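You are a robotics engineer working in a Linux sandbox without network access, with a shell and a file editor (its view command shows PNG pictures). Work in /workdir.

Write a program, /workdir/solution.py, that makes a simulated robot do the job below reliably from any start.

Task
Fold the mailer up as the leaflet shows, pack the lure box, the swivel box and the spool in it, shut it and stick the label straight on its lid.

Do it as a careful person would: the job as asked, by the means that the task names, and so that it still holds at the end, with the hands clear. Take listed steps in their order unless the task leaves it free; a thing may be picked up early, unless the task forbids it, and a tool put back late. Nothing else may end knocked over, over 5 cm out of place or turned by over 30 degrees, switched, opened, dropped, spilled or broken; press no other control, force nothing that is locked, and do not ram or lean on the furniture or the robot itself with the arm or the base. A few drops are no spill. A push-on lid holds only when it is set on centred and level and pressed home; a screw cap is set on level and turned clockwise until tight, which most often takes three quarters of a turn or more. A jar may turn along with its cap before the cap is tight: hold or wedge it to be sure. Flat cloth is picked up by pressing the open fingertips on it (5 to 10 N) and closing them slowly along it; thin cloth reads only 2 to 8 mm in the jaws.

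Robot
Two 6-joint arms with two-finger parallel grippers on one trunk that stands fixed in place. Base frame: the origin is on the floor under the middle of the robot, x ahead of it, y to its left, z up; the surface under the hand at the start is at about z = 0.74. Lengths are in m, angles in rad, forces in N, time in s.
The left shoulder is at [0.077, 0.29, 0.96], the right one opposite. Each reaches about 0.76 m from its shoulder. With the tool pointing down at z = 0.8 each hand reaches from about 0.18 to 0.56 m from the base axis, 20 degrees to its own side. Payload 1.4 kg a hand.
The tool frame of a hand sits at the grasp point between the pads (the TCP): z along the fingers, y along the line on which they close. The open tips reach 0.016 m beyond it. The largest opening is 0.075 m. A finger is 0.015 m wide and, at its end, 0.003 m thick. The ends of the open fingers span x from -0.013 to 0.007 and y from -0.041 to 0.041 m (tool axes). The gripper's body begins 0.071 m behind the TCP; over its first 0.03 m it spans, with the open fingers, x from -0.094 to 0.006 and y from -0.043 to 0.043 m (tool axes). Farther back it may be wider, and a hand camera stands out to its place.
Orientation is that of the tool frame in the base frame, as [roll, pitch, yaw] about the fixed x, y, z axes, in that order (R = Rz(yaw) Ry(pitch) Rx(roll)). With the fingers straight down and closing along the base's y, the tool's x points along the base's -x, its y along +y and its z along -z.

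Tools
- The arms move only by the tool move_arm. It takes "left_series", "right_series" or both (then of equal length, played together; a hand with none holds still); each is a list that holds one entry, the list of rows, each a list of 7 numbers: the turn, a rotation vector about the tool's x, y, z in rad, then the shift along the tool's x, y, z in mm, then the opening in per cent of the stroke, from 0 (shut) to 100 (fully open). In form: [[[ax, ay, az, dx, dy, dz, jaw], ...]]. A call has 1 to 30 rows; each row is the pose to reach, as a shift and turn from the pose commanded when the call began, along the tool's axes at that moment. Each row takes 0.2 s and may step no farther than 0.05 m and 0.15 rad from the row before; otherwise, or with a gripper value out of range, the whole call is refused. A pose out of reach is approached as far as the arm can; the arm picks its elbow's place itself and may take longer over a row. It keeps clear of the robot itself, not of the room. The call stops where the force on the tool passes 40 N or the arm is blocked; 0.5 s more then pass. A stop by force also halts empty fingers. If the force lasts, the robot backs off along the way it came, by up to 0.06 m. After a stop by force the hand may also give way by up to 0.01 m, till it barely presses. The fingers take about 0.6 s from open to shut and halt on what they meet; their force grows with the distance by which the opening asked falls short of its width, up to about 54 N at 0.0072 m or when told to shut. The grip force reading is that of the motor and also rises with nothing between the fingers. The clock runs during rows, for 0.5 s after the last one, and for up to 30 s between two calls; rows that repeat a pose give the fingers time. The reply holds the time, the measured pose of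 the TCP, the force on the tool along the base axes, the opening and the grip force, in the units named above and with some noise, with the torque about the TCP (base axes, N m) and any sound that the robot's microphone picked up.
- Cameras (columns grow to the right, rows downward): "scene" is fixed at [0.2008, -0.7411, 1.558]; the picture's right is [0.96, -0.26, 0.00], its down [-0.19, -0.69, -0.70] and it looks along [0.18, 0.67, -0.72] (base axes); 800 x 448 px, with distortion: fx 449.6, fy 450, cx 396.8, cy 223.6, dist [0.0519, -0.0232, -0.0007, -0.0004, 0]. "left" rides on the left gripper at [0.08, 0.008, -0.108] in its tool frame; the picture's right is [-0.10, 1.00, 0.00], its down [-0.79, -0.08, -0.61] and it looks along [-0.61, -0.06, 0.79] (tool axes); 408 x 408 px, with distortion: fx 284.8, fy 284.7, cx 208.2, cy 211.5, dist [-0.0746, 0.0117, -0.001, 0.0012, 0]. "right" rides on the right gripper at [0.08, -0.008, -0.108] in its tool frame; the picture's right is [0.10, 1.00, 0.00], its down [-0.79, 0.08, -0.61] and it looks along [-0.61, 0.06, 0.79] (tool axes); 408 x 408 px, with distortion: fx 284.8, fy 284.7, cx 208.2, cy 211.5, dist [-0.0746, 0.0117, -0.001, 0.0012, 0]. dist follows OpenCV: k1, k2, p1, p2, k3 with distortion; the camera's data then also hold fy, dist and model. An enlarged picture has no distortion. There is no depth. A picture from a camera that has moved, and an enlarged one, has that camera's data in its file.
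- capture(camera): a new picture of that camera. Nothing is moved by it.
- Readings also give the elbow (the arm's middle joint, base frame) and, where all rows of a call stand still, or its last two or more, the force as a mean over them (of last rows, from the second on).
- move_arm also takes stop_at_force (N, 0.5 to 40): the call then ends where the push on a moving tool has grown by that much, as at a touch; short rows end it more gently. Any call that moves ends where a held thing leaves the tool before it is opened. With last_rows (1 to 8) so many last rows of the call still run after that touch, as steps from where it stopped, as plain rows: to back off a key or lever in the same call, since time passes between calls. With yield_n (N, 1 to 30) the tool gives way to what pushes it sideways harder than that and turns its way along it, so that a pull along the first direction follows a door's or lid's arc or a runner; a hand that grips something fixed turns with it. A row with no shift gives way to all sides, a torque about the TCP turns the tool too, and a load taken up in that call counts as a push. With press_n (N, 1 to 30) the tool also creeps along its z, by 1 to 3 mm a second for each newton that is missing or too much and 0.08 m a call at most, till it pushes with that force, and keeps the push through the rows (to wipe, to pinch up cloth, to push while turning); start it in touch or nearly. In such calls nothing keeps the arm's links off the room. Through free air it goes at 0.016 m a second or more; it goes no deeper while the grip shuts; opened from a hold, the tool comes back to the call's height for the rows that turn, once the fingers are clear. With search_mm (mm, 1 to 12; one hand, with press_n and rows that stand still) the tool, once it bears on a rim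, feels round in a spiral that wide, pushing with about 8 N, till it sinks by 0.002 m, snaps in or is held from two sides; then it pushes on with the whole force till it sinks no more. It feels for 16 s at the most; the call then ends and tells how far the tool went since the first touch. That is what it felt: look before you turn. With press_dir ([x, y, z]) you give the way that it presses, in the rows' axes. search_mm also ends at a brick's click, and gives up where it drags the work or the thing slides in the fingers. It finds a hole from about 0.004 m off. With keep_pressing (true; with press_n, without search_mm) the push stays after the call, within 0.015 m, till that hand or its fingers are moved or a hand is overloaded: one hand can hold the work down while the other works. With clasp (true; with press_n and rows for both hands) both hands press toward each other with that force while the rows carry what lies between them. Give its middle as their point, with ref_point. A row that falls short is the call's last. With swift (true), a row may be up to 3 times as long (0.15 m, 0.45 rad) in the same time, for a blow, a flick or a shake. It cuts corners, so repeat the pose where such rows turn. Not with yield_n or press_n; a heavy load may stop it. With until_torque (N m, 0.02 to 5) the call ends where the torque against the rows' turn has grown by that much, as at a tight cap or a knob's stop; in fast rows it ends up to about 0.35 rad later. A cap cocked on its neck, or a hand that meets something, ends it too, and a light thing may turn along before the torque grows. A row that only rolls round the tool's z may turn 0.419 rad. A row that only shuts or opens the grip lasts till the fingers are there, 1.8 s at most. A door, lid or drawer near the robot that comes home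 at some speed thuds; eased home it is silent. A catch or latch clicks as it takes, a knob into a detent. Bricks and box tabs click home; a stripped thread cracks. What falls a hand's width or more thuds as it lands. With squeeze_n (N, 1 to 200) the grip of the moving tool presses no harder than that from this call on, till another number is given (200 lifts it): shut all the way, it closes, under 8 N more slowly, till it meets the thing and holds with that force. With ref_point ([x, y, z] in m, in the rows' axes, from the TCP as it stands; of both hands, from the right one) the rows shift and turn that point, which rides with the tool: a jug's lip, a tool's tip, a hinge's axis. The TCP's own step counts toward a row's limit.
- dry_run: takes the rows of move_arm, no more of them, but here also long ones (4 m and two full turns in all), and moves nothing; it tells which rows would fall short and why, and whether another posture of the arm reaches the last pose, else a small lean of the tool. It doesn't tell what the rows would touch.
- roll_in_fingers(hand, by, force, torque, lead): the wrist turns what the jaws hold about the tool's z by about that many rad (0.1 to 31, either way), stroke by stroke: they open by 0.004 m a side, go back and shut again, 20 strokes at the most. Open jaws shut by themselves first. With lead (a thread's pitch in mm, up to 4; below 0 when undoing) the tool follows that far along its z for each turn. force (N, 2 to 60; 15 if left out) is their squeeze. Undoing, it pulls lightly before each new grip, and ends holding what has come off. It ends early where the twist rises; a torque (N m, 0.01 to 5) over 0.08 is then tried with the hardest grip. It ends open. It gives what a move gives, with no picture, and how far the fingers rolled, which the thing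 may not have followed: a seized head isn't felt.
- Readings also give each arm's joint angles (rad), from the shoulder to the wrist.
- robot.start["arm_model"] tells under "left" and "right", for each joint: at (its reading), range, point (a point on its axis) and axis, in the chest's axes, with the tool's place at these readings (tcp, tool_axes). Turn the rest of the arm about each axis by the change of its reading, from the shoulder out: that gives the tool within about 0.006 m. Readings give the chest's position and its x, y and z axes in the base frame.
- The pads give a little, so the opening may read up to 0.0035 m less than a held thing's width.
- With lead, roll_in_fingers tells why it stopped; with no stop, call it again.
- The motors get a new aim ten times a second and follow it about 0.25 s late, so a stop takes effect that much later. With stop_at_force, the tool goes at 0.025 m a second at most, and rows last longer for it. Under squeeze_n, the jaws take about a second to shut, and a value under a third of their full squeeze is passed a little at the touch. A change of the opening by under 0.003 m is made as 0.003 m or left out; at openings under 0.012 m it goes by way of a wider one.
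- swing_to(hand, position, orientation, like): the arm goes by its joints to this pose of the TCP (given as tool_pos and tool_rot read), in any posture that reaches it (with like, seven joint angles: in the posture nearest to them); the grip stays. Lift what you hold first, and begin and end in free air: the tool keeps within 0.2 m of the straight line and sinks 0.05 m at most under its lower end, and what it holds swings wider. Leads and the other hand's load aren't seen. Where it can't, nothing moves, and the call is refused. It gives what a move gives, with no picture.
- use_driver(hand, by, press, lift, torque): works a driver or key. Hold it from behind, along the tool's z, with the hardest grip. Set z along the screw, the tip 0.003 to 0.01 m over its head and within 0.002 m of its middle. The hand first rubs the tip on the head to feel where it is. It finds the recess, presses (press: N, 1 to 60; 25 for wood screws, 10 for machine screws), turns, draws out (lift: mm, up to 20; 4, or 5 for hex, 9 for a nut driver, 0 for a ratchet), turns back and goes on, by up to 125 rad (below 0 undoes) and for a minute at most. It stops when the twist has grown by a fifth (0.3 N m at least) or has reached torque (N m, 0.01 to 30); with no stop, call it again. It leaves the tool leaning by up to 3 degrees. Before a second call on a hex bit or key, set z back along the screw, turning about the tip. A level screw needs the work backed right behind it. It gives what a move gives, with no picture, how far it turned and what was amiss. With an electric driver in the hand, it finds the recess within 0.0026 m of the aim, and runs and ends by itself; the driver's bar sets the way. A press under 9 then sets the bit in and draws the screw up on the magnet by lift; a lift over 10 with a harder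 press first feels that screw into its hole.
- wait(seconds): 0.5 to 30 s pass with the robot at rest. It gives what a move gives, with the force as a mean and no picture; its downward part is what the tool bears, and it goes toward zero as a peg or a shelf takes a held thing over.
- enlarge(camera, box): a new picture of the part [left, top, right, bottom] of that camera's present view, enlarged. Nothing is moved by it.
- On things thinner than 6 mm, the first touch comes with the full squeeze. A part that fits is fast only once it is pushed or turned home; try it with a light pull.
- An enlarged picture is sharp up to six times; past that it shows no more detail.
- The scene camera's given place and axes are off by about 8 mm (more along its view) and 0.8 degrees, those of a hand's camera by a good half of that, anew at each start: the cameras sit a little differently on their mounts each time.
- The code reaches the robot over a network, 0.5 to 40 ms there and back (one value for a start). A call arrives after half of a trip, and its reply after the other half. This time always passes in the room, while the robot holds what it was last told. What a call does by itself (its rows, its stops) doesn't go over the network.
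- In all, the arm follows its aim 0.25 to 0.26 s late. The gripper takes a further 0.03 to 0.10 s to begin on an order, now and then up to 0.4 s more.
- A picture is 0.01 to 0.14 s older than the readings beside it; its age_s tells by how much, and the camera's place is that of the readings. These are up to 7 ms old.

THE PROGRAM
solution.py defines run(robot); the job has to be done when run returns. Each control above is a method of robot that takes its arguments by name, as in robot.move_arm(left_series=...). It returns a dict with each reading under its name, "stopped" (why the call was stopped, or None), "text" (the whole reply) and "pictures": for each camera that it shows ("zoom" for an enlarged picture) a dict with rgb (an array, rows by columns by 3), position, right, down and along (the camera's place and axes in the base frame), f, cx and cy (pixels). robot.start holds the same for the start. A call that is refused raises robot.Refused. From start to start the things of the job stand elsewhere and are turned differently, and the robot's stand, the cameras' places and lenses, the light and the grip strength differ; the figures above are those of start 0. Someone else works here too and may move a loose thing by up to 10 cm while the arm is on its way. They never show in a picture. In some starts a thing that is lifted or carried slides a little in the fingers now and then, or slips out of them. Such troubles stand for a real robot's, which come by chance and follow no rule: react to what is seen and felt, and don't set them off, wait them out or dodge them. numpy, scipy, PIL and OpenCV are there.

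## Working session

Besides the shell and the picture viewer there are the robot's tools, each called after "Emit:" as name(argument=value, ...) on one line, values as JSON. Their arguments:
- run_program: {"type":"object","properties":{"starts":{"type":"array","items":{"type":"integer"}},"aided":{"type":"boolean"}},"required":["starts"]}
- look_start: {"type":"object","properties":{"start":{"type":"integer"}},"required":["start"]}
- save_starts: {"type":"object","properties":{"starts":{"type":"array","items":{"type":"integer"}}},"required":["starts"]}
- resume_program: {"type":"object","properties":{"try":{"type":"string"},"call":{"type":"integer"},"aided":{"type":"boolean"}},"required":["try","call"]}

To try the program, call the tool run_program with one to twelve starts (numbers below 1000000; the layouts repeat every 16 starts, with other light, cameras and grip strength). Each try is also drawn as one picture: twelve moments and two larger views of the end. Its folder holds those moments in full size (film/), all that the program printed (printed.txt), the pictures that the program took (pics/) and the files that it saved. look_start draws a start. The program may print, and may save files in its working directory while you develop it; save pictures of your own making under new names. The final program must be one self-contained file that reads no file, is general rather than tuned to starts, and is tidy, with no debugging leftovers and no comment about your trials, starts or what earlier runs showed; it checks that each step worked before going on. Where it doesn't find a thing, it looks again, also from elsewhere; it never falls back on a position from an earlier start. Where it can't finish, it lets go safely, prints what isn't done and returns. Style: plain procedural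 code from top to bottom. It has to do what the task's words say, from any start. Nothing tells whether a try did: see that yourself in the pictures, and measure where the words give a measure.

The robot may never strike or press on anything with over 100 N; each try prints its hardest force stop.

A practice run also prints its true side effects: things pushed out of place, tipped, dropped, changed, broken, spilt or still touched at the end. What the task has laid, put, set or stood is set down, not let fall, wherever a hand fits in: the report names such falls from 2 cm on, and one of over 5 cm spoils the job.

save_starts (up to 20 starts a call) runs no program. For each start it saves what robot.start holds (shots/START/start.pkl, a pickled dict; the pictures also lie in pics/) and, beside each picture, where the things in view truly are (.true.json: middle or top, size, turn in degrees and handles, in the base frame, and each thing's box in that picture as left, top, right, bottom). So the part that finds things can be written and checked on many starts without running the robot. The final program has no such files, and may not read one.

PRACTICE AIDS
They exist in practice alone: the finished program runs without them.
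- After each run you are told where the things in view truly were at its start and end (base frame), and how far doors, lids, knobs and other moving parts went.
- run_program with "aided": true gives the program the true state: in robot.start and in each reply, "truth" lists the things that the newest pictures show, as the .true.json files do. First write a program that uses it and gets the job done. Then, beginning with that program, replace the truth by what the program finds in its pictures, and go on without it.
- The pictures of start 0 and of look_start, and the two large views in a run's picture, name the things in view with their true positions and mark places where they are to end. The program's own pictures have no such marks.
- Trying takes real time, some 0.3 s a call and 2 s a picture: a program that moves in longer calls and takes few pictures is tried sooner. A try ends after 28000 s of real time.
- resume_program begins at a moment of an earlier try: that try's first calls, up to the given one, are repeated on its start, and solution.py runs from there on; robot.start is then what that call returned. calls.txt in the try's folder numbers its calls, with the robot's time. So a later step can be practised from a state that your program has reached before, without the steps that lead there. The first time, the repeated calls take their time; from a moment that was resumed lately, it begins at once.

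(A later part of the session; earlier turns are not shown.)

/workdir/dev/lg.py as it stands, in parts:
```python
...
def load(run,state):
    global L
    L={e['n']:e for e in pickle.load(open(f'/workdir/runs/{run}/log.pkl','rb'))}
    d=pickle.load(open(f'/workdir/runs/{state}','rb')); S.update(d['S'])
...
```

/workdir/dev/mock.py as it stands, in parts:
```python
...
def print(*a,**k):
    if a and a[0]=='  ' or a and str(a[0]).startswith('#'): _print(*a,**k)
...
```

View /workdir/v/m.png

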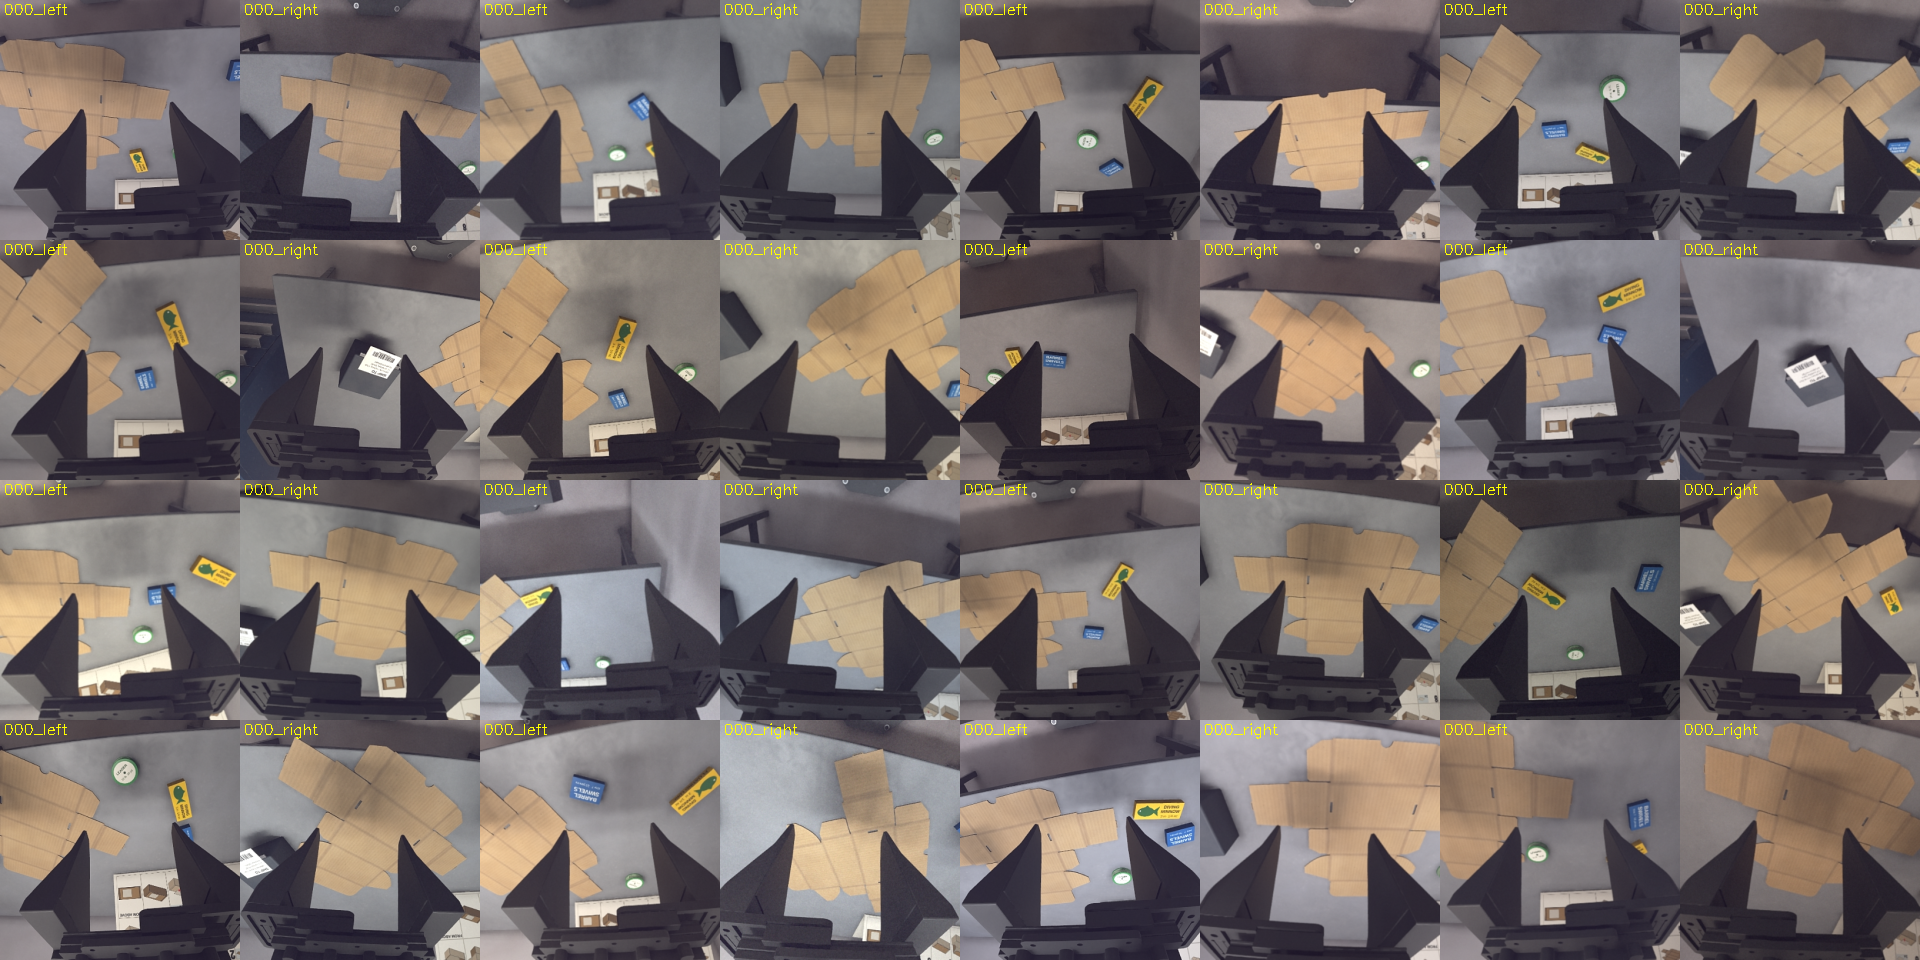

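View /workdir/v/top16.png

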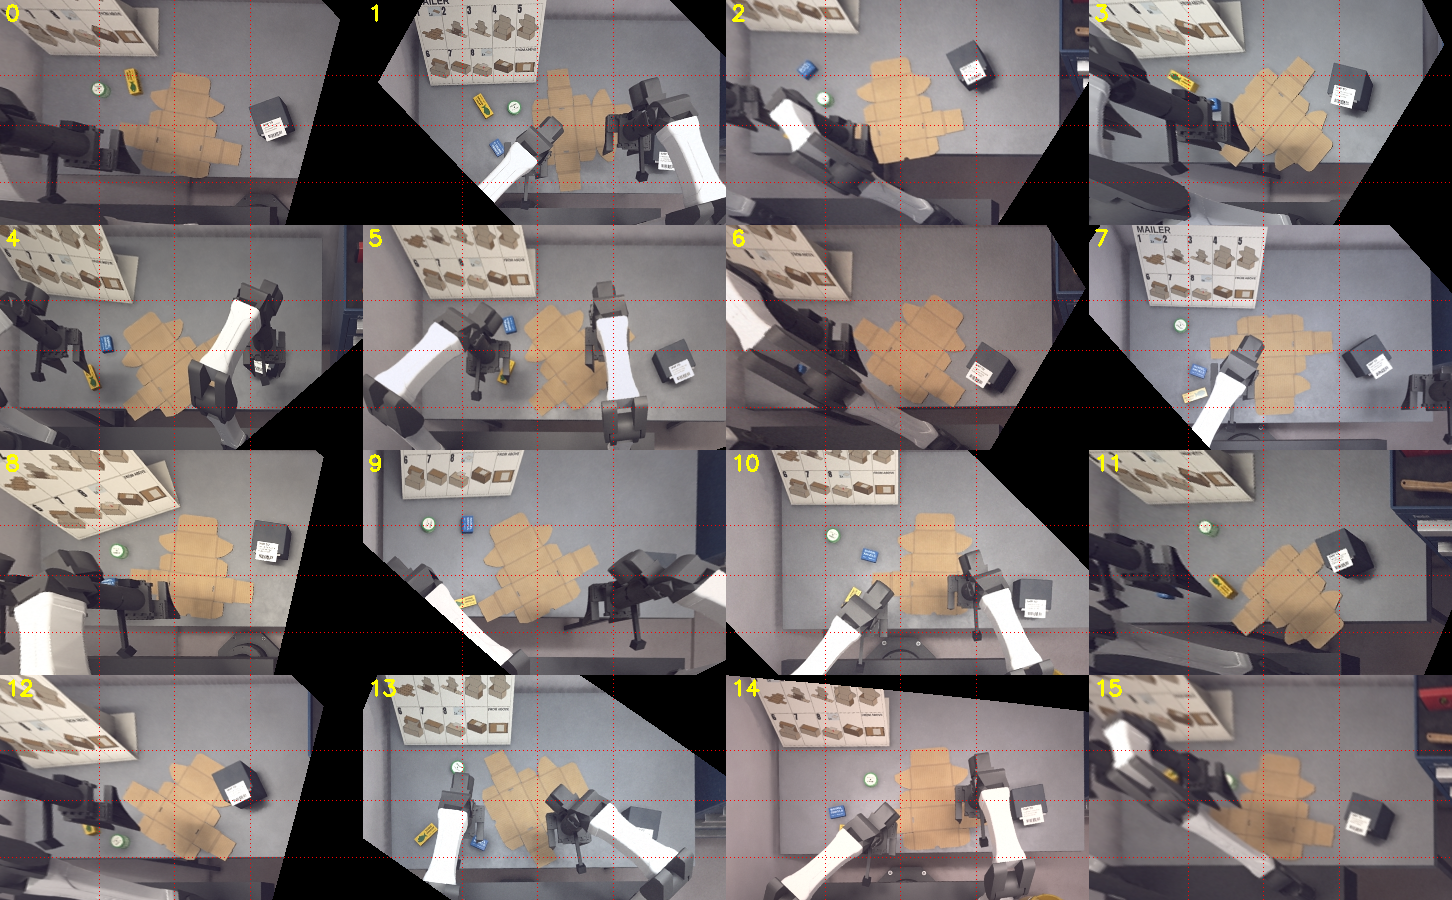

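```bash
cd /workdir && cat > /tmp/c.py <<'E'
exec(open('/workdir/dev/chk.py').read())
np.set_printoptions(precision=2,suppress=True,linewidth=200)
for k in range(0,16):
    st=pickle.load(open(f'/workdir/shots/{k}/start.pkl','rb'))
    for cam in ('left','right'):
        im=cv2.GaussianBlur(st['pictures'][cam]['rgb'].astype(np.float32),(0,0),1)
        top=im[:170].reshape(-1,3); a=np.log(top[:,0]/top[:,2]); v=top.mean(1)
        fing=im[300:330,70:110].reshape(-1,3).mean(0)
        tan=top[(a>0.3)&(a<1.0)]; 
        g=top[(np.abs(a)<0.2)&(v>np.percentile(v[np.abs(a)<0.2],60))]
        t=np.median(g,0); c=np.median(tan,0) if len(tan)>200 else t*np.nan
        if cam=='left' or k%2: print(k,cam[0],'table',t.round(),'a %.2f b %.2f'%(np.log(t[0]/t[2]),np.log(t[1]/np.sqrt(t[0]*t[2]))),'tan',c.round(),'a %.2f b %.2f'%(np.log(c[0]/c[2]),np.log(c[1]/np.sqrt(c[0]*c[2]))),'finger',fing.round(),'min',im.reshape(-1,3).min(0).round())
E
python3 /tmp/c.py
```

```text
0 l table [123. 120. 128.] a -0.04 b -0.05 tan [151. 124. 104.] a 0.37 b -0.01 finger [52. 46. 60.] min [30. 23. 43.]
1 l table [136. 137. 141.] a -0.03 b -0.01 tan [181. 154. 124.] a 0.38 b 0.03 finger [51. 46. 58.] min [34. 29. 47.]
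1 r table [129. 131. 135.] a -0.04 b -0.01 tan [145. 124. 100.] a 0.38 b 0.03 finger [44. 40. 51.] min [28. 23. 39.]
2 l table [110. 105. 107.] a 0.02 b -0.03 tan [176. 144. 112.] a 0.45 b 0.03 finger [39. 34. 45.] min [24. 18. 33.]
3 l table [124. 123. 128.] a -0.03 b -0.03 tan [166. 139. 111.] a 0.40 b 0.02 finger [42. 38. 48.] min [25. 20. 36.]
3 r table [125. 117. 118.] a 0.05 b -0.04 tan [167. 139. 111.] a 0.41 b 0.02 finger [48. 43. 54.] min [29. 23. 39.]
4 l table [126. 122. 122.] a 0.03 b -0.02 tan [176. 144. 111.] a 0.46 b 0.03 finger [46. 40. 51.] min [31. 24. 38.]
5 l table [150. 142. 133.] a 0.12 b 0.01 tan [192. 154. 111.] a 0.54 b 0.05 finger [52. 46. 53.] min [29. 22. 34.]
5 r table [160. 156. 147.] a 0.09 b 0.02 tan [185. 152. 112.] a 0.51 b 0.06 finger [47. 41. 49.] min [28. 22. 37.]
6 l table [119. 108. 107.] a 0.10 b -0.04 tan [nan nan nan] a nan b nan finger [39. 32. 43.] min [24. 17. 28.]
7 l table [143. 143. 151.] a -0.05 b -0.03 tan [188. 159. 128.] a 0.38 b 0.02 finger [67. 64. 72.] min [29. 23. 39.]
7 r table [162. 158. 165.] a -0.02 b -0.03 tan [214. 181. 144.] a 0.40 b 0.03 finger [51. 45. 55.] min [30. 23. 38.]
8 l table [153. 151. 147.] a 0.05 b 0.00 tan [195. 162. 122.] a 0.47 b 0.05 finger [59. 54. 63.] min [35. 29. 48.]
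9 l table [151. 147. 154.] a -0.02 b -0.03 tan [nan nan nan] a nan b nan finger [51. 47. 61.] min [33. 27. 44.]
9 r table [137. 134. 141.] a -0.03 b -0.03 tan [160. 141. 118.] a 0.31 b 0.03 finger [47. 44. 55.] min [28. 25. 41.]
10 l table [131. 128. 131.] a 0.00 b -0.02 tan [157. 130. 100.] a 0.45 b 0.03 finger [42. 37. 47.] min [25. 18. 34.]
11 l table [89. 88. 89.] a 0.00 b -0.01 tan [136. 113.  87.] a 0.45 b 0.04 finger [31. 27. 38.] min [20. 15. 28.]
11 r table [139. 133. 128.] a 0.08 b -0.00 tan [157. 126.  95.] a 0.50 b 0.03 finger [44. 37. 47.] min [30. 22. 37.]
12 l table [142. 140. 141.] a 0.01 b -0.01 tan [168. 139. 109.] a 0.43 b 0.03 finger [55. 49. 60.] min [29. 22. 38.]
13 l table [161. 157. 159.] a 0.01 b -0.02 tan [183. 152. 120.] a 0.42 b 0.02 finger [75. 69. 76.] min [35. 28. 44.]
13 r table [179. 183. 189.] a -0.05 b -0.00 tan [159. 137. 113.] a 0.34 b 0.02 finger [65. 60. 70.] min [35. 30. 48.]
14 l table [150. 150. 162.] a -0.07 b -0.04 tan [197. 167. 136.] a 0.37 b 0.02 finger [52. 48. 61.] min [32. 25. 39.]
15 l table [130. 125. 129.] a 0.01 b -0.03 tan [151. 123. 100.] a 0.42 b 0.00 finger [50. 44. 56.] min [31. 24. 42.]
15 r table [139. 131. 130.] a 0.07 b -0.03 tan [141. 112.  88.] a 0.48 b 0.01 finger [42. 36. 45.] min [25. 19. 33.]
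```

```bash
cd /workdir && for r in 043 047 049 060; do echo "#### $r"; sed -n '/^def run(robot)/,$p' runs/${r}_start0/solution.py; cut -c1-190 runs/${r}_start0/printed.txt | head -60; done
```

```text
#### 043
def run(robot):
    def body():
        resume(robot,'/workdir/runs/026_start0/state_std.pkl'); rebox(); S['held']={}
        for h in HANDS: travel(h,aside(h))
        tip_up_front(); a=see('V',box=True)['back']; need(a>20); mark('V')
        take_front_wall('left',a,a); stand_aside('right')
        go('left',wall_pinch('left',S['wall']),push=-6*UP,step=0.008,rest=1); turn_front_wall('left',82); B=see('82',box=True)['back']; mark('P')
        fold_back_ear('right',B); see('be',box=True); fold_front_ear('right',82); see('ears',box=True); mark('E1')
        hand_over('right'); B=see('handed',box=True)['back']; mark('H1')
        fold_back_ear('left',B); see('be',box=True); fold_front_ear('left',82); turn_front_wall('right',90); see('ears',box=True); mark('E2')
        roll_side('left'); print(press_side('left',8)); see('left',box=True); mark('R1')
        hand_over('left'); see('handed',box=True); mark('H2')
        roll_side('right'); B=see('right',box=True)['back']; mark('R2')
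        raise_back_wall('right',B); see('up',box=True); mark('U')
        travel('right',aside('right')); print(press_side('right',17)); travel('right',aside('right')); release_front_wall('left'); see('free',box=True); print(press_side('left',17))
        for h in HANDS: travel(h,parked(h))
        see('done',box=True); snap('done'); mark('F')
    guarded(body,1200)
  bears [0.8 3.1 0.3] [3.1 0.  0.9]
  top [  1.7   5.5 -12.9]
[56] V: M(439,4,744,y-90,t3) B=3
  bears [1.2 5.4 1.1] [5.4 0.  0.7]
  top [ -0.6  -0.5 -10.9]
[64] V: M(477,5,788,y-90,t77) F=5 B=77
  bears [-1.  12.2  2.3] [12.2  0.   1.1]
  top [ -0.8  -3.6 -15.2]
[72] V: M(479,5,788,y-90,t79) F=4 B=79 lO~=1 rO=1
[74] V: M(449,5,769,y-90,t35) F=1 B=34 lO~=1 rO=1
== mark V 74
[84] 82: M(437,7,741,y-89,t0) F=82 B=32
== mark P 84
[89] back ear top: M(437,7,741,y-89,t0) F=82 B=26 rbe=131
[92] be: M(437,7,741,y-89,t0) F=82 B~=26 rbe=66
[96] front ear top: M(439,8,741,y-89,t0) F=82 B=26 rfe=167 rbe=66
[99] ears: M(439,8,741,y-89,t0) F=82 B=26 rfe=91 rbe=66
== mark E1 99
[108] handed: M(439,8,741,y-89,t0) F=82 B=26 rfe=91 rbe=66
== mark H1 108
[113] back ear top: M(439,8,741,y-89,t0) F=82 B=27 lbe=124 rfe=91 rbe=66
[116] be: M(439,8,741,y-89,t0) F=82 B=27 lbe=63 rfe=91 rbe=66
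[120] front ear top: M(442,6,741,y-91,t0) F=82 B=27 lfe=165 lbe=63 rfe=91 rbe=66
[124] ears: M(442,7,741,y-90,t0) F=91 B=27 lfe=90 lbe=63 rfe=91 rbe=66
== mark E2 124
[130] scooped: M(441,2,741,y-89,t0) F=90 B=28 lfe=90 lbe=63 lO=8 lT=6 lI=5 rfe=91 rbe=66
  ! 132 stopped in row 17 (left hand): the held thing left the tool; the commanded pose is now the measured one []
Traceback (most recent call last):
  File "solution.py", line 857, in guarded
    try: body()
         ~~~~^^
  File "solution.py", line 910, in body
    roll_side('left'); print(press_side('left',8)); see('left',box=True); mark('R1')
    ~~~~~~~~~^^^^^^^^
  File "solution.py", line 789, in roll_side
    follow(h, [on_side(h, *p) for p in path], forces, [p[4] / 0.75 for p in path] + [0], rest=4)
    ~~~~~~^^^^^^^^^^^^^^^^^^^^^^^^^^^^^^^^^^^^^^^^^^^^^^^^^^^^^^^^^^^^^^^^^^^^^^^^^^^^^^^^^^^^^^
  File "solution.py", line 587, in follow
    need(play({h: list(poses) + [poses[-1]] * rest}, None if jaw is None else {h: jaw},
    ~~~~^^^^^^^^^^^^^^^^^^^^^^^^^^^^^^^^^^^^^^^^^^^^^^^^^^^^^^^^^^^^^^^^^^^^^^^^^^^^^^^
  File "solution.py", line 579, in need
    raise Failed(what)
<run_path>.Failed: a move was cut short
#### 047
def run(robot):
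    def body():
        resume(robot,'/workdir/runs/046_start0/state_R1.pkl')
        hand_over('left'); see('handed',box=True); mark('H2')
        roll_side('right'); B=see('right',box=True)['back']; mark('R2')
        raise_back_wall('right',B); see('up',box=True); mark('U')
        travel('right',aside('right'));  release_front_wall('left')
        for h in HANDS: travel(h,parked(h))
        see('done',box=True); snap('done'); mark('F')
    guarded(body,600)
[157] handed: M(442,6,742,y-89,t0) F=90 B=28 lfe=89 lbe=89 lO=90 lT=86 lI=93 rfe=91 rbe=66
== mark H2 157
[163] scooped: M(445,14,741,y-88,t0) F=90 B=28 lfe=89 lbe=89 lO=90 lT=86 lI=93 rfe~=91 rbe~=66 rO=9 rT=6 rI=6
  ! 168 None ['heard: click']
[169] dragged: M(445,13,741,y-88,t0) F=90 B~=28 lfe=89 lbe~=89 lO=90 lT=86 lI=93 rfe=89 rbe=89 rO=90 rT=84 rI=97
True [ -3.8  -8.7 -10.6]
[173] right: M(445,13,742,y-88,t0) F=90 B=28 lfe=89 lbe~=89 lO=90 lT=86 lI=93 rfe=89 rbe=89 rO=90 rT=83 rI=96
== mark R2 173
[177] back top: M(444,11,743,y-89,t2) F=91 B=77 Lid=21 Tuck=-5 lfe=89 lbe=89 lO=90 lT=86 lI=93 rfe~=89 rbe~=89 rO~=90 rT=83 rI~=96
[ 9.2 25.4  1.9]
[180] up: M(444,11,743,y-89,t1) F=91 B=77 Lid=7 lfe=89 lbe~=90 lO=90 lT=83 lI=96 rfe~=89 rbe~=89 rO~=90 rT~=83 rI~=96
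== mark U 180
[187] done: M(444,11,741,y-89,t0) F~=90 B~=89 Lid~=4 lfe=89 lbe~=90 lO=90 lT=83 lI=97 rfe=89 rbe~=89 rO=90 rT=83 rI=96
== mark F 189
#### 049
def run(robot):
    def body():
        resume(robot,'/workdir/runs/047_start0/state_R2.pkl')
        raise_back_wall('right',28); see('up',box=True); mark('U')
        fold_wing('right'); see('wingR',box=True); mark('W1')
        hand_over('right'); see('handed',box=True)
        fold_wing('left'); travel('left',aside('left')); release_front_wall('right'); see('wingL',box=True); mark('W2')
        bend_tuck('right'); travel('right',aside('right'),parked('right'))
        see('done',box=True); snap('done'); mark('T')
    guarded(body,600)
[177] back top: M(438,7,743,y-91,t2) F=91 B~=78 Lid=19 Tuck=-2 lfe~=89 lbe=90 lO=90 lT=83 lI=96 rfe~=89 rbe=89 rO~=90 rT=83 rI~=97 rW=11
[ 2.5 11.6  2.8]
[180] up: M(438,7,742,y-91,t0) F=90 B=90 Lid=2 Tuck=-2 lfe~=89 lbe=89 lO=90 lT=83 lI=96 rfe=89 rbe=89 rO=90 rT=83 rI=97 rW~=11
== mark U 180
[185] wing: M(439,8,742,y-90,t0) F=90 B~=90 Lid=3 Tuck=-2 lfe=89 lbe=89 lO=90 lT=82 lI=97 rfe~=89 rbe=89 rO~=90 rT=82 rI=97 rW=169
[ 4.1  0.3 -2. ] 0.013
[187] wing shut: M(439,8,742,y-90,t0) F=90 B~=90 Tuck=-1 lfe=89 lbe=89 lO=90 lT=82 lI=97 rfe~=89 rbe=89 rO~=90 rT=82 rI=98 rW=172
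[ 3.8  2.  -1.6] 0.0082
[189] wingR: M(439,8,742,y-90,t0) F=90 B~=90 Tuck~=-1 lfe=89 lbe=89 lO=90 lT=82 lI=97 rfe~=89 rbe=89 rO=90 rT=82 rI=98 rW=97
== mark W1 189
[198] handed: M(440,8,742,y-90,t0) F=90 B=89 Lid=4 Tuck~=-1 lfe=89 lbe~=89 lO=90 lT=82 lI=97 rfe~=89 rbe=89 rO=90 rT=82 rI=98 rW=104
[203] wing: M(439,8,741,y-89,t0) F=90 B~=89 Lid=4 Tuck=-2 lfe~=89 lbe=89 lO~=90 lT=82 lI~=97 lW=168 rfe=89 rbe=89 rO=90 rT=82 rI=98 rW=104
[ 5.5 -3.8 -3.3] 0.0133
[205] wing shut: M(440,8,742,y-89,t0) F=90 B~=89 Lid=1 Tuck=-1 lfe~=89 lbe=89 lO~=90 lT=82 lI~=97 lW=172 rfe=89 rbe=89 rO=90 rT=82 rI=98 rW=105
[ 5.2 -0.8 -2.9] 0.0078
[211] wingL: M(448,5,741,y-84,t0) F~=90 B~=89 Lid~=4 Tuck~=-1 lfe=89 lbe~=89 lO=90 lT=82 lI=98 lW=95 rfe=89 rbe=89 rO=90 rT=82 rI=98 rW=96
== mark W2 211
[215] pinched: M(447,4,743,y-84,t1) F=90 B=89 Lid=4 Tuck=-2 lfe~=89 lbe~=89 lO~=90 lT=82 lI=98 lW=95 rfe=89 rbe=89 rO~=90 rT=82 rI=98 rW=96
[-0.2  1.6 -0.2] 0.0021
[217] tuck: M(445,2,752,y-82,t13) F=90 B=90 Lid=18 Tuck=74 lfe~=89 lbe~=89 lO~=90 lT=82 lI~=98 lW=95 rfe=89 rbe=89 rO~=90 rT=82 rI=98 rW=96
[ 0.1 -2.5 -3.1]
[222] done: M(450,1,741,y-81,t0) F=90 B=90 Lid=6 Tuck=35 lfe=89 lbe~=89 lO=90 lT=82 lI=98 lW=95 rfe~=89 rbe~=89 rO~=90 rT~=82 rI~=98 rW=96
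== mark T 224
#### 060
def run(robot):
    def body():
        resume(robot,'/workdir/runs/049_start0/state_U.pkl')
        release_front_wall('left'); travel('right',parked('right')); see('free',box=True); mark('U2')
        S['robot'].truth.setdefault('swivel box',dict(centre=[0.357,0.381,0.748],yaw=-87))
        pack('swivel box',42,at('left',[33,4,20],90,34),34)
        pack('spool',54,at('left',[-28,4,20],90,34),34)
        pack('lure box',36,at('left',[0,3,34],180,25,0,-8),25)
        travel('left',aside('left')); see('packed',box=True); snap('packed',0.1); mark('K')
        for n in ('swivel box','spool','lure box'): where(n)
    guarded(body,600)
[185] free: M(440,8,741,y-89,t0) F=90 B=90 Lid=3 Tuck=-2 lfe~=89 lbe=89 lO=90 lT=83 lI=96 rfe~=89 rbe~=89 rO~=90 rT=83 rI~=97 rW~=11
== mark U2 185
swivel box 93.0 28.20476596235515
[ 1.6 -1.5 -0.4]
w 0.0416
[193] over: M(444,1,741,y-92,t0) F=90 B=90 Lid=3 Tuck=-1 lfe=89 lbe=89 lO=90 lT=83 lI=96 rfe~=89 rbe~=89 rO~=90 rT=83 rI~=97 rW~=11
     swivel box [-40.8  -5.4  96. ] -179.0 1 
[ 0.3 -2.5 -1.3]
[195] in: M(442,1,741,y-91,t0) F=90 B=90 Lid=4 Tuck~=-1 lfe=89 lbe=89 lO=90 lT=83 lI=96 rfe=89 rbe~=89 rO~=90 rT~=83 rI=97 rW~=11
     swivel box [-39.   -1.7  24. ] -180.0 0 
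[-1.4 -0.9  1.5]
[199] open: M(441,3,741,y-92,t0) F=90 B=90 Lid=4 Tuck~=-1 lfe=89 lbe=89 lO=90 lT=83 lI=96 rfe=89 rbe~=89 rO~=90 rT~=83 rI=97 rW~=11
     swivel box [-37.   -0.3  11. ] -180.0 0 
[202] out: M(443,2,741,y-91,t0) F=90 B=90 Lid=3 Tuck=-1 lfe~=89 lbe=89 lO=90 lT=83 lI=96 rfe~=89 rbe~=89 rO~=90 rT=82 rI~=97 rW=11
     swivel box [-38.   -0.7  11. ] -178.0 0 
spool -2.1482397660839925 58.18738307188928
[ 1.8 -0.2  1. ]
w 0.0531
[211] over: M(385,-14,741,y-90,t0) F=90 B=91 Lid=20 Tuck=2 lfe~=89 lbe~=89 lO~=90 lT=83 lI~=96 rfe~=89 rbe~=89 rO=90 rT=82 rI=97 rW=11
     spool [ 12.  66. 110.] -89.0 1 
[-1.5  3.2 15.2]
[213] in: M(391,-20,780,y-89,t57) F=90 B=90 Lid=89 lfe~=89 lbe~=89 lO~=90 lT=93 lI~=96 rfe=89 rbe~=89 rO=90 rT=95 rI=84 rW=-25
     spool [ 15.7 120.4  77. ] -87.0 10 
[-12.3  38.3  55.5]
[216] open: M(391,-20,781,y-89,t57) F=90 B=90 Lid=89 lfe~=89 lbe~=89 lO~=90 lT=93 lI~=96 rfe=89 rbe~=89 rO=90 rT=95 rI=84 rW=-25
     spool [ 17.8 126.3  28. ] -91.0 62 
[219] out: M(364,-16,742,y-89,t1) F~=90 B=90 Lid=42 Tuck=-1 lfe~=89 lbe=89 lO~=90 lT=93 lI=86 lW=-12 rfe~=89 rbe~=89 rO=90 rT=95 rI=84 rW=-8
     spool [ 17.1 120.7   8. ] -139.0 0 
lure box -1.0 -0.3902818370397135
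[1.5 1.5 4.9]
w 0.035
[228] over: M(381,-17,741,y-89,t0) F=90 B=90 Lid=70 Tuck=-1 lfe=89 lbe~=89 lO~=90 lT=93 lI=86 lW=-16 rfe~=89 rbe~=89 rO~=90 rT=95 rI~=84 rW=-13
     lure box [ -0.3 -17.  117. ] -86.0 7 
[ 0.3 -3.   2.5]
[230] in: M(381,-17,741,y-89,t0) F=90 B=90 Lid=90 Tuck=-2 lfe=89 lbe~=89 lO=90 lT=93 lI=86 lW=-27 rfe~=89 rbe~=89 rO~=90 rT=95 rI~=84 rW~=-13
     lure box [  1.7 -19.   87. ] -86.0 6 
[-2.3 -4.8 45.6]
[233] open: M(398,-42,741,y-89,t0) F=90 B=90 Lid=90 Tuck=-2 lfe=89 lbe~=89 lO=90 lT=93 lI=86 lW=-27 rfe~=89 rbe~=89 rO~=90 rT=95 rI~=84 rW~=-13
     lure box [  0.7 -17.   85. ] -86.0 1 
[236] out: M(376,-24,742,y-92,t0) F=90 B=90 Lid=54 Tuck=-1 lfe~=89 lbe=89 lO~=90 lT=93 lI=86 lW=-13 rfe~=89 rbe~=89 rO~=90 rT=95 rI~=84 rW=-10
     lure box [ -0.7 136.1  25. ] -90.0 1 
[239] packed: M(376,-24,742,y-92,t0) F=90 B=90 Lid=54 Tuck=-1 lfe~=89 lbe=89 lO~=90 lT=93 lI=86 lW=-13 rfe~=89 rbe~=89 rO~=90 rT=95 rI~=84 rW=-10
== mark K 240
     swivel box [-41.6  15.6  11. ] 177.0 0 old
     spool [  3.2 109.2   8. ] -140.0 0 
     lure box [ -0.3 152.1  17. ] -84.0 33 
```

```bash
cd /workdir && python3 - <<'E'
import cv2,numpy as np,glob
a=cv2.imread('shots/4/pics/000_right.png')[140:280,150:290]; b=cv2.imread('shots/7/pics/000_right.png')[150:290,160:300]
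fs=sorted(glob.glob('runs/052_start0/s*.png'))[:2]+sorted(glob.glob('runs/059_start0/s*.png'))[:1]+sorted(glob.glob('runs/059_start0/s*.png'))[-1:]
print(fs)
ims=[cv2.resize(x,(420,420),interpolation=cv2.INTER_CUBIC) for x in [a,b]+[cv2.imread(f) for f in fs]]
cv2.imwrite('v/m.png',np.vstack([np.hstack(ims[:3]),np.hstack(ims[3:6])]))
E
python3 - <<'E'
import json
for k in (4,7):
  for t in json.load(open(f'/workdir/shots/{k}/pics/000_right.true.json'))['things']:
    if 'label' in t['name']: print(t)
E
```

```text
['runs/052_start0/s257_lab.png', 'runs/059_start0/s272_over.png', 'runs/059_start0/s298_back.png']
{'name': 'label', 'centre': [0.421, -0.354, 0.815], 'size': [0.076, 0.066, 0.0], 'yaw': -108.0, 'tilt': 0, 'foot_top_z': [0.815, 0.816], 'box': [200, 180, 274, 236]}
{'name': 'label feeder', 'centre': [0.469, -0.369, 0.777], 'size': [0.12, 0.118, 0.075], 'yaw': -108.0, 'tilt': 0, 'foot_top_z': [0.74, 0.815], 'box': [167, 168, 273, 270]}
{'name': 'label', 'centre': [0.435, -0.435, 0.815], 'size': [0.076, 0.066, 0.0], 'yaw': -57.0, 'tilt': 0, 'foot_top_z': [0.815, 0.816], 'box': [177, 196, 253, 252]}
{'name': 'label feeder', 'centre': [0.477, -0.408, 0.777], 'size': [0.12, 0.118, 0.075], 'yaw': -57.0, 'tilt': 0, 'foot_top_z': [0.74, 0.815], 'box': [179, 178, 280, 284]}Traceback (most recent call last):
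  File "<stdin>", line 6, in <module>
    return _nx.concatenate(arrs, 0, dtype=dtype, casting=casting)
           ~~~~~~~~~~~~~~~^^^^^^^^^^^^^^^^^^^^^^^^^^^^^^^^^^^^^^^
ValueError: all the input array dimensions except for the concatenation axis must match exactly, but along dimension 1, the array at index 0 has size 1260 and the array at index 1 has size 840
```

View /workdir/v/m.png

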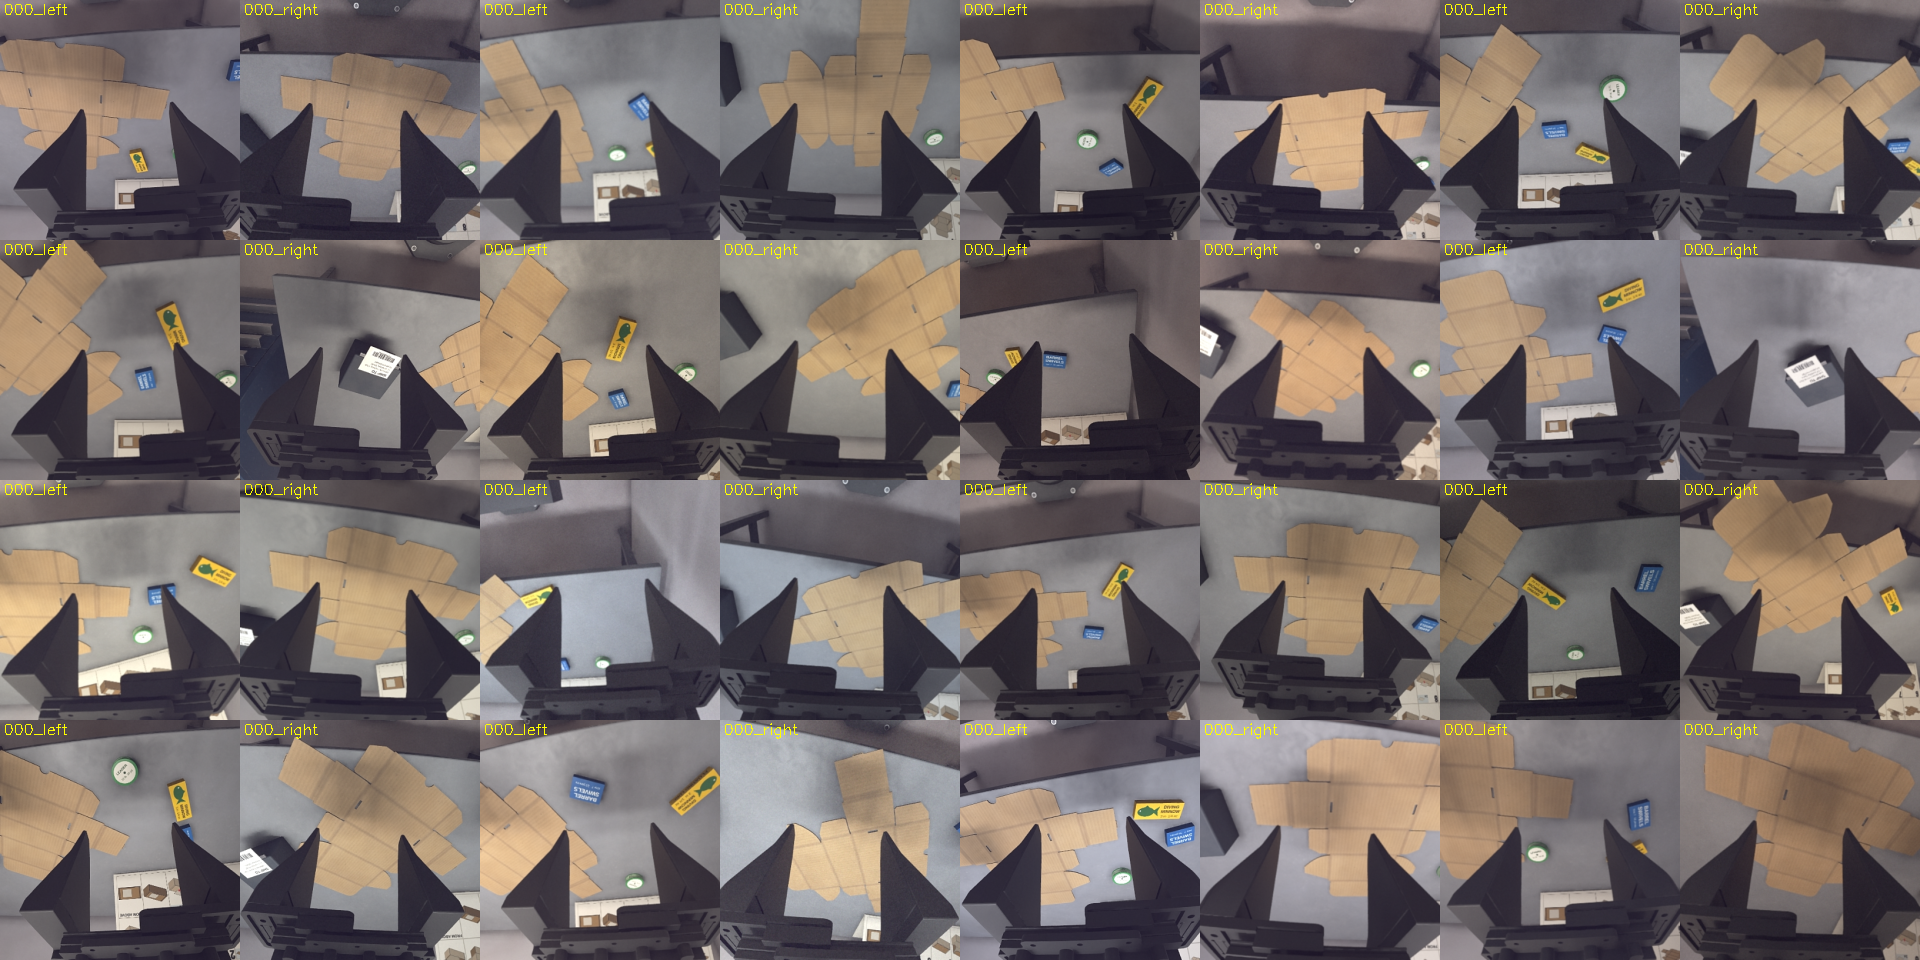

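```bash
cd /workdir && python3 - <<'E'
import cv2,numpy as np,glob
a=cv2.imread('shots/4/pics/000_right.png')[140:280,150:290]; b=cv2.imread('shots/7/pics/000_right.png')[150:290,160:300]
fs=sorted(glob.glob('runs/052_start0/s*.png'))[:2]+sorted(glob.glob('runs/059_start0/s*.png'))[:2]+sorted(glob.glob('runs/059_start0/s*.png'))[-1:]
ims=[cv2.resize(x,(400,400),interpolation=cv2.INTER_CUBIC) for x in [a,b]+[cv2.imread(f) for f in fs]]
cv2.imwrite('v/m.png',np.vstack([np.hstack(ims[:3]),np.hstack(ims[3:6])]))
E
```

```text
(no output)
```

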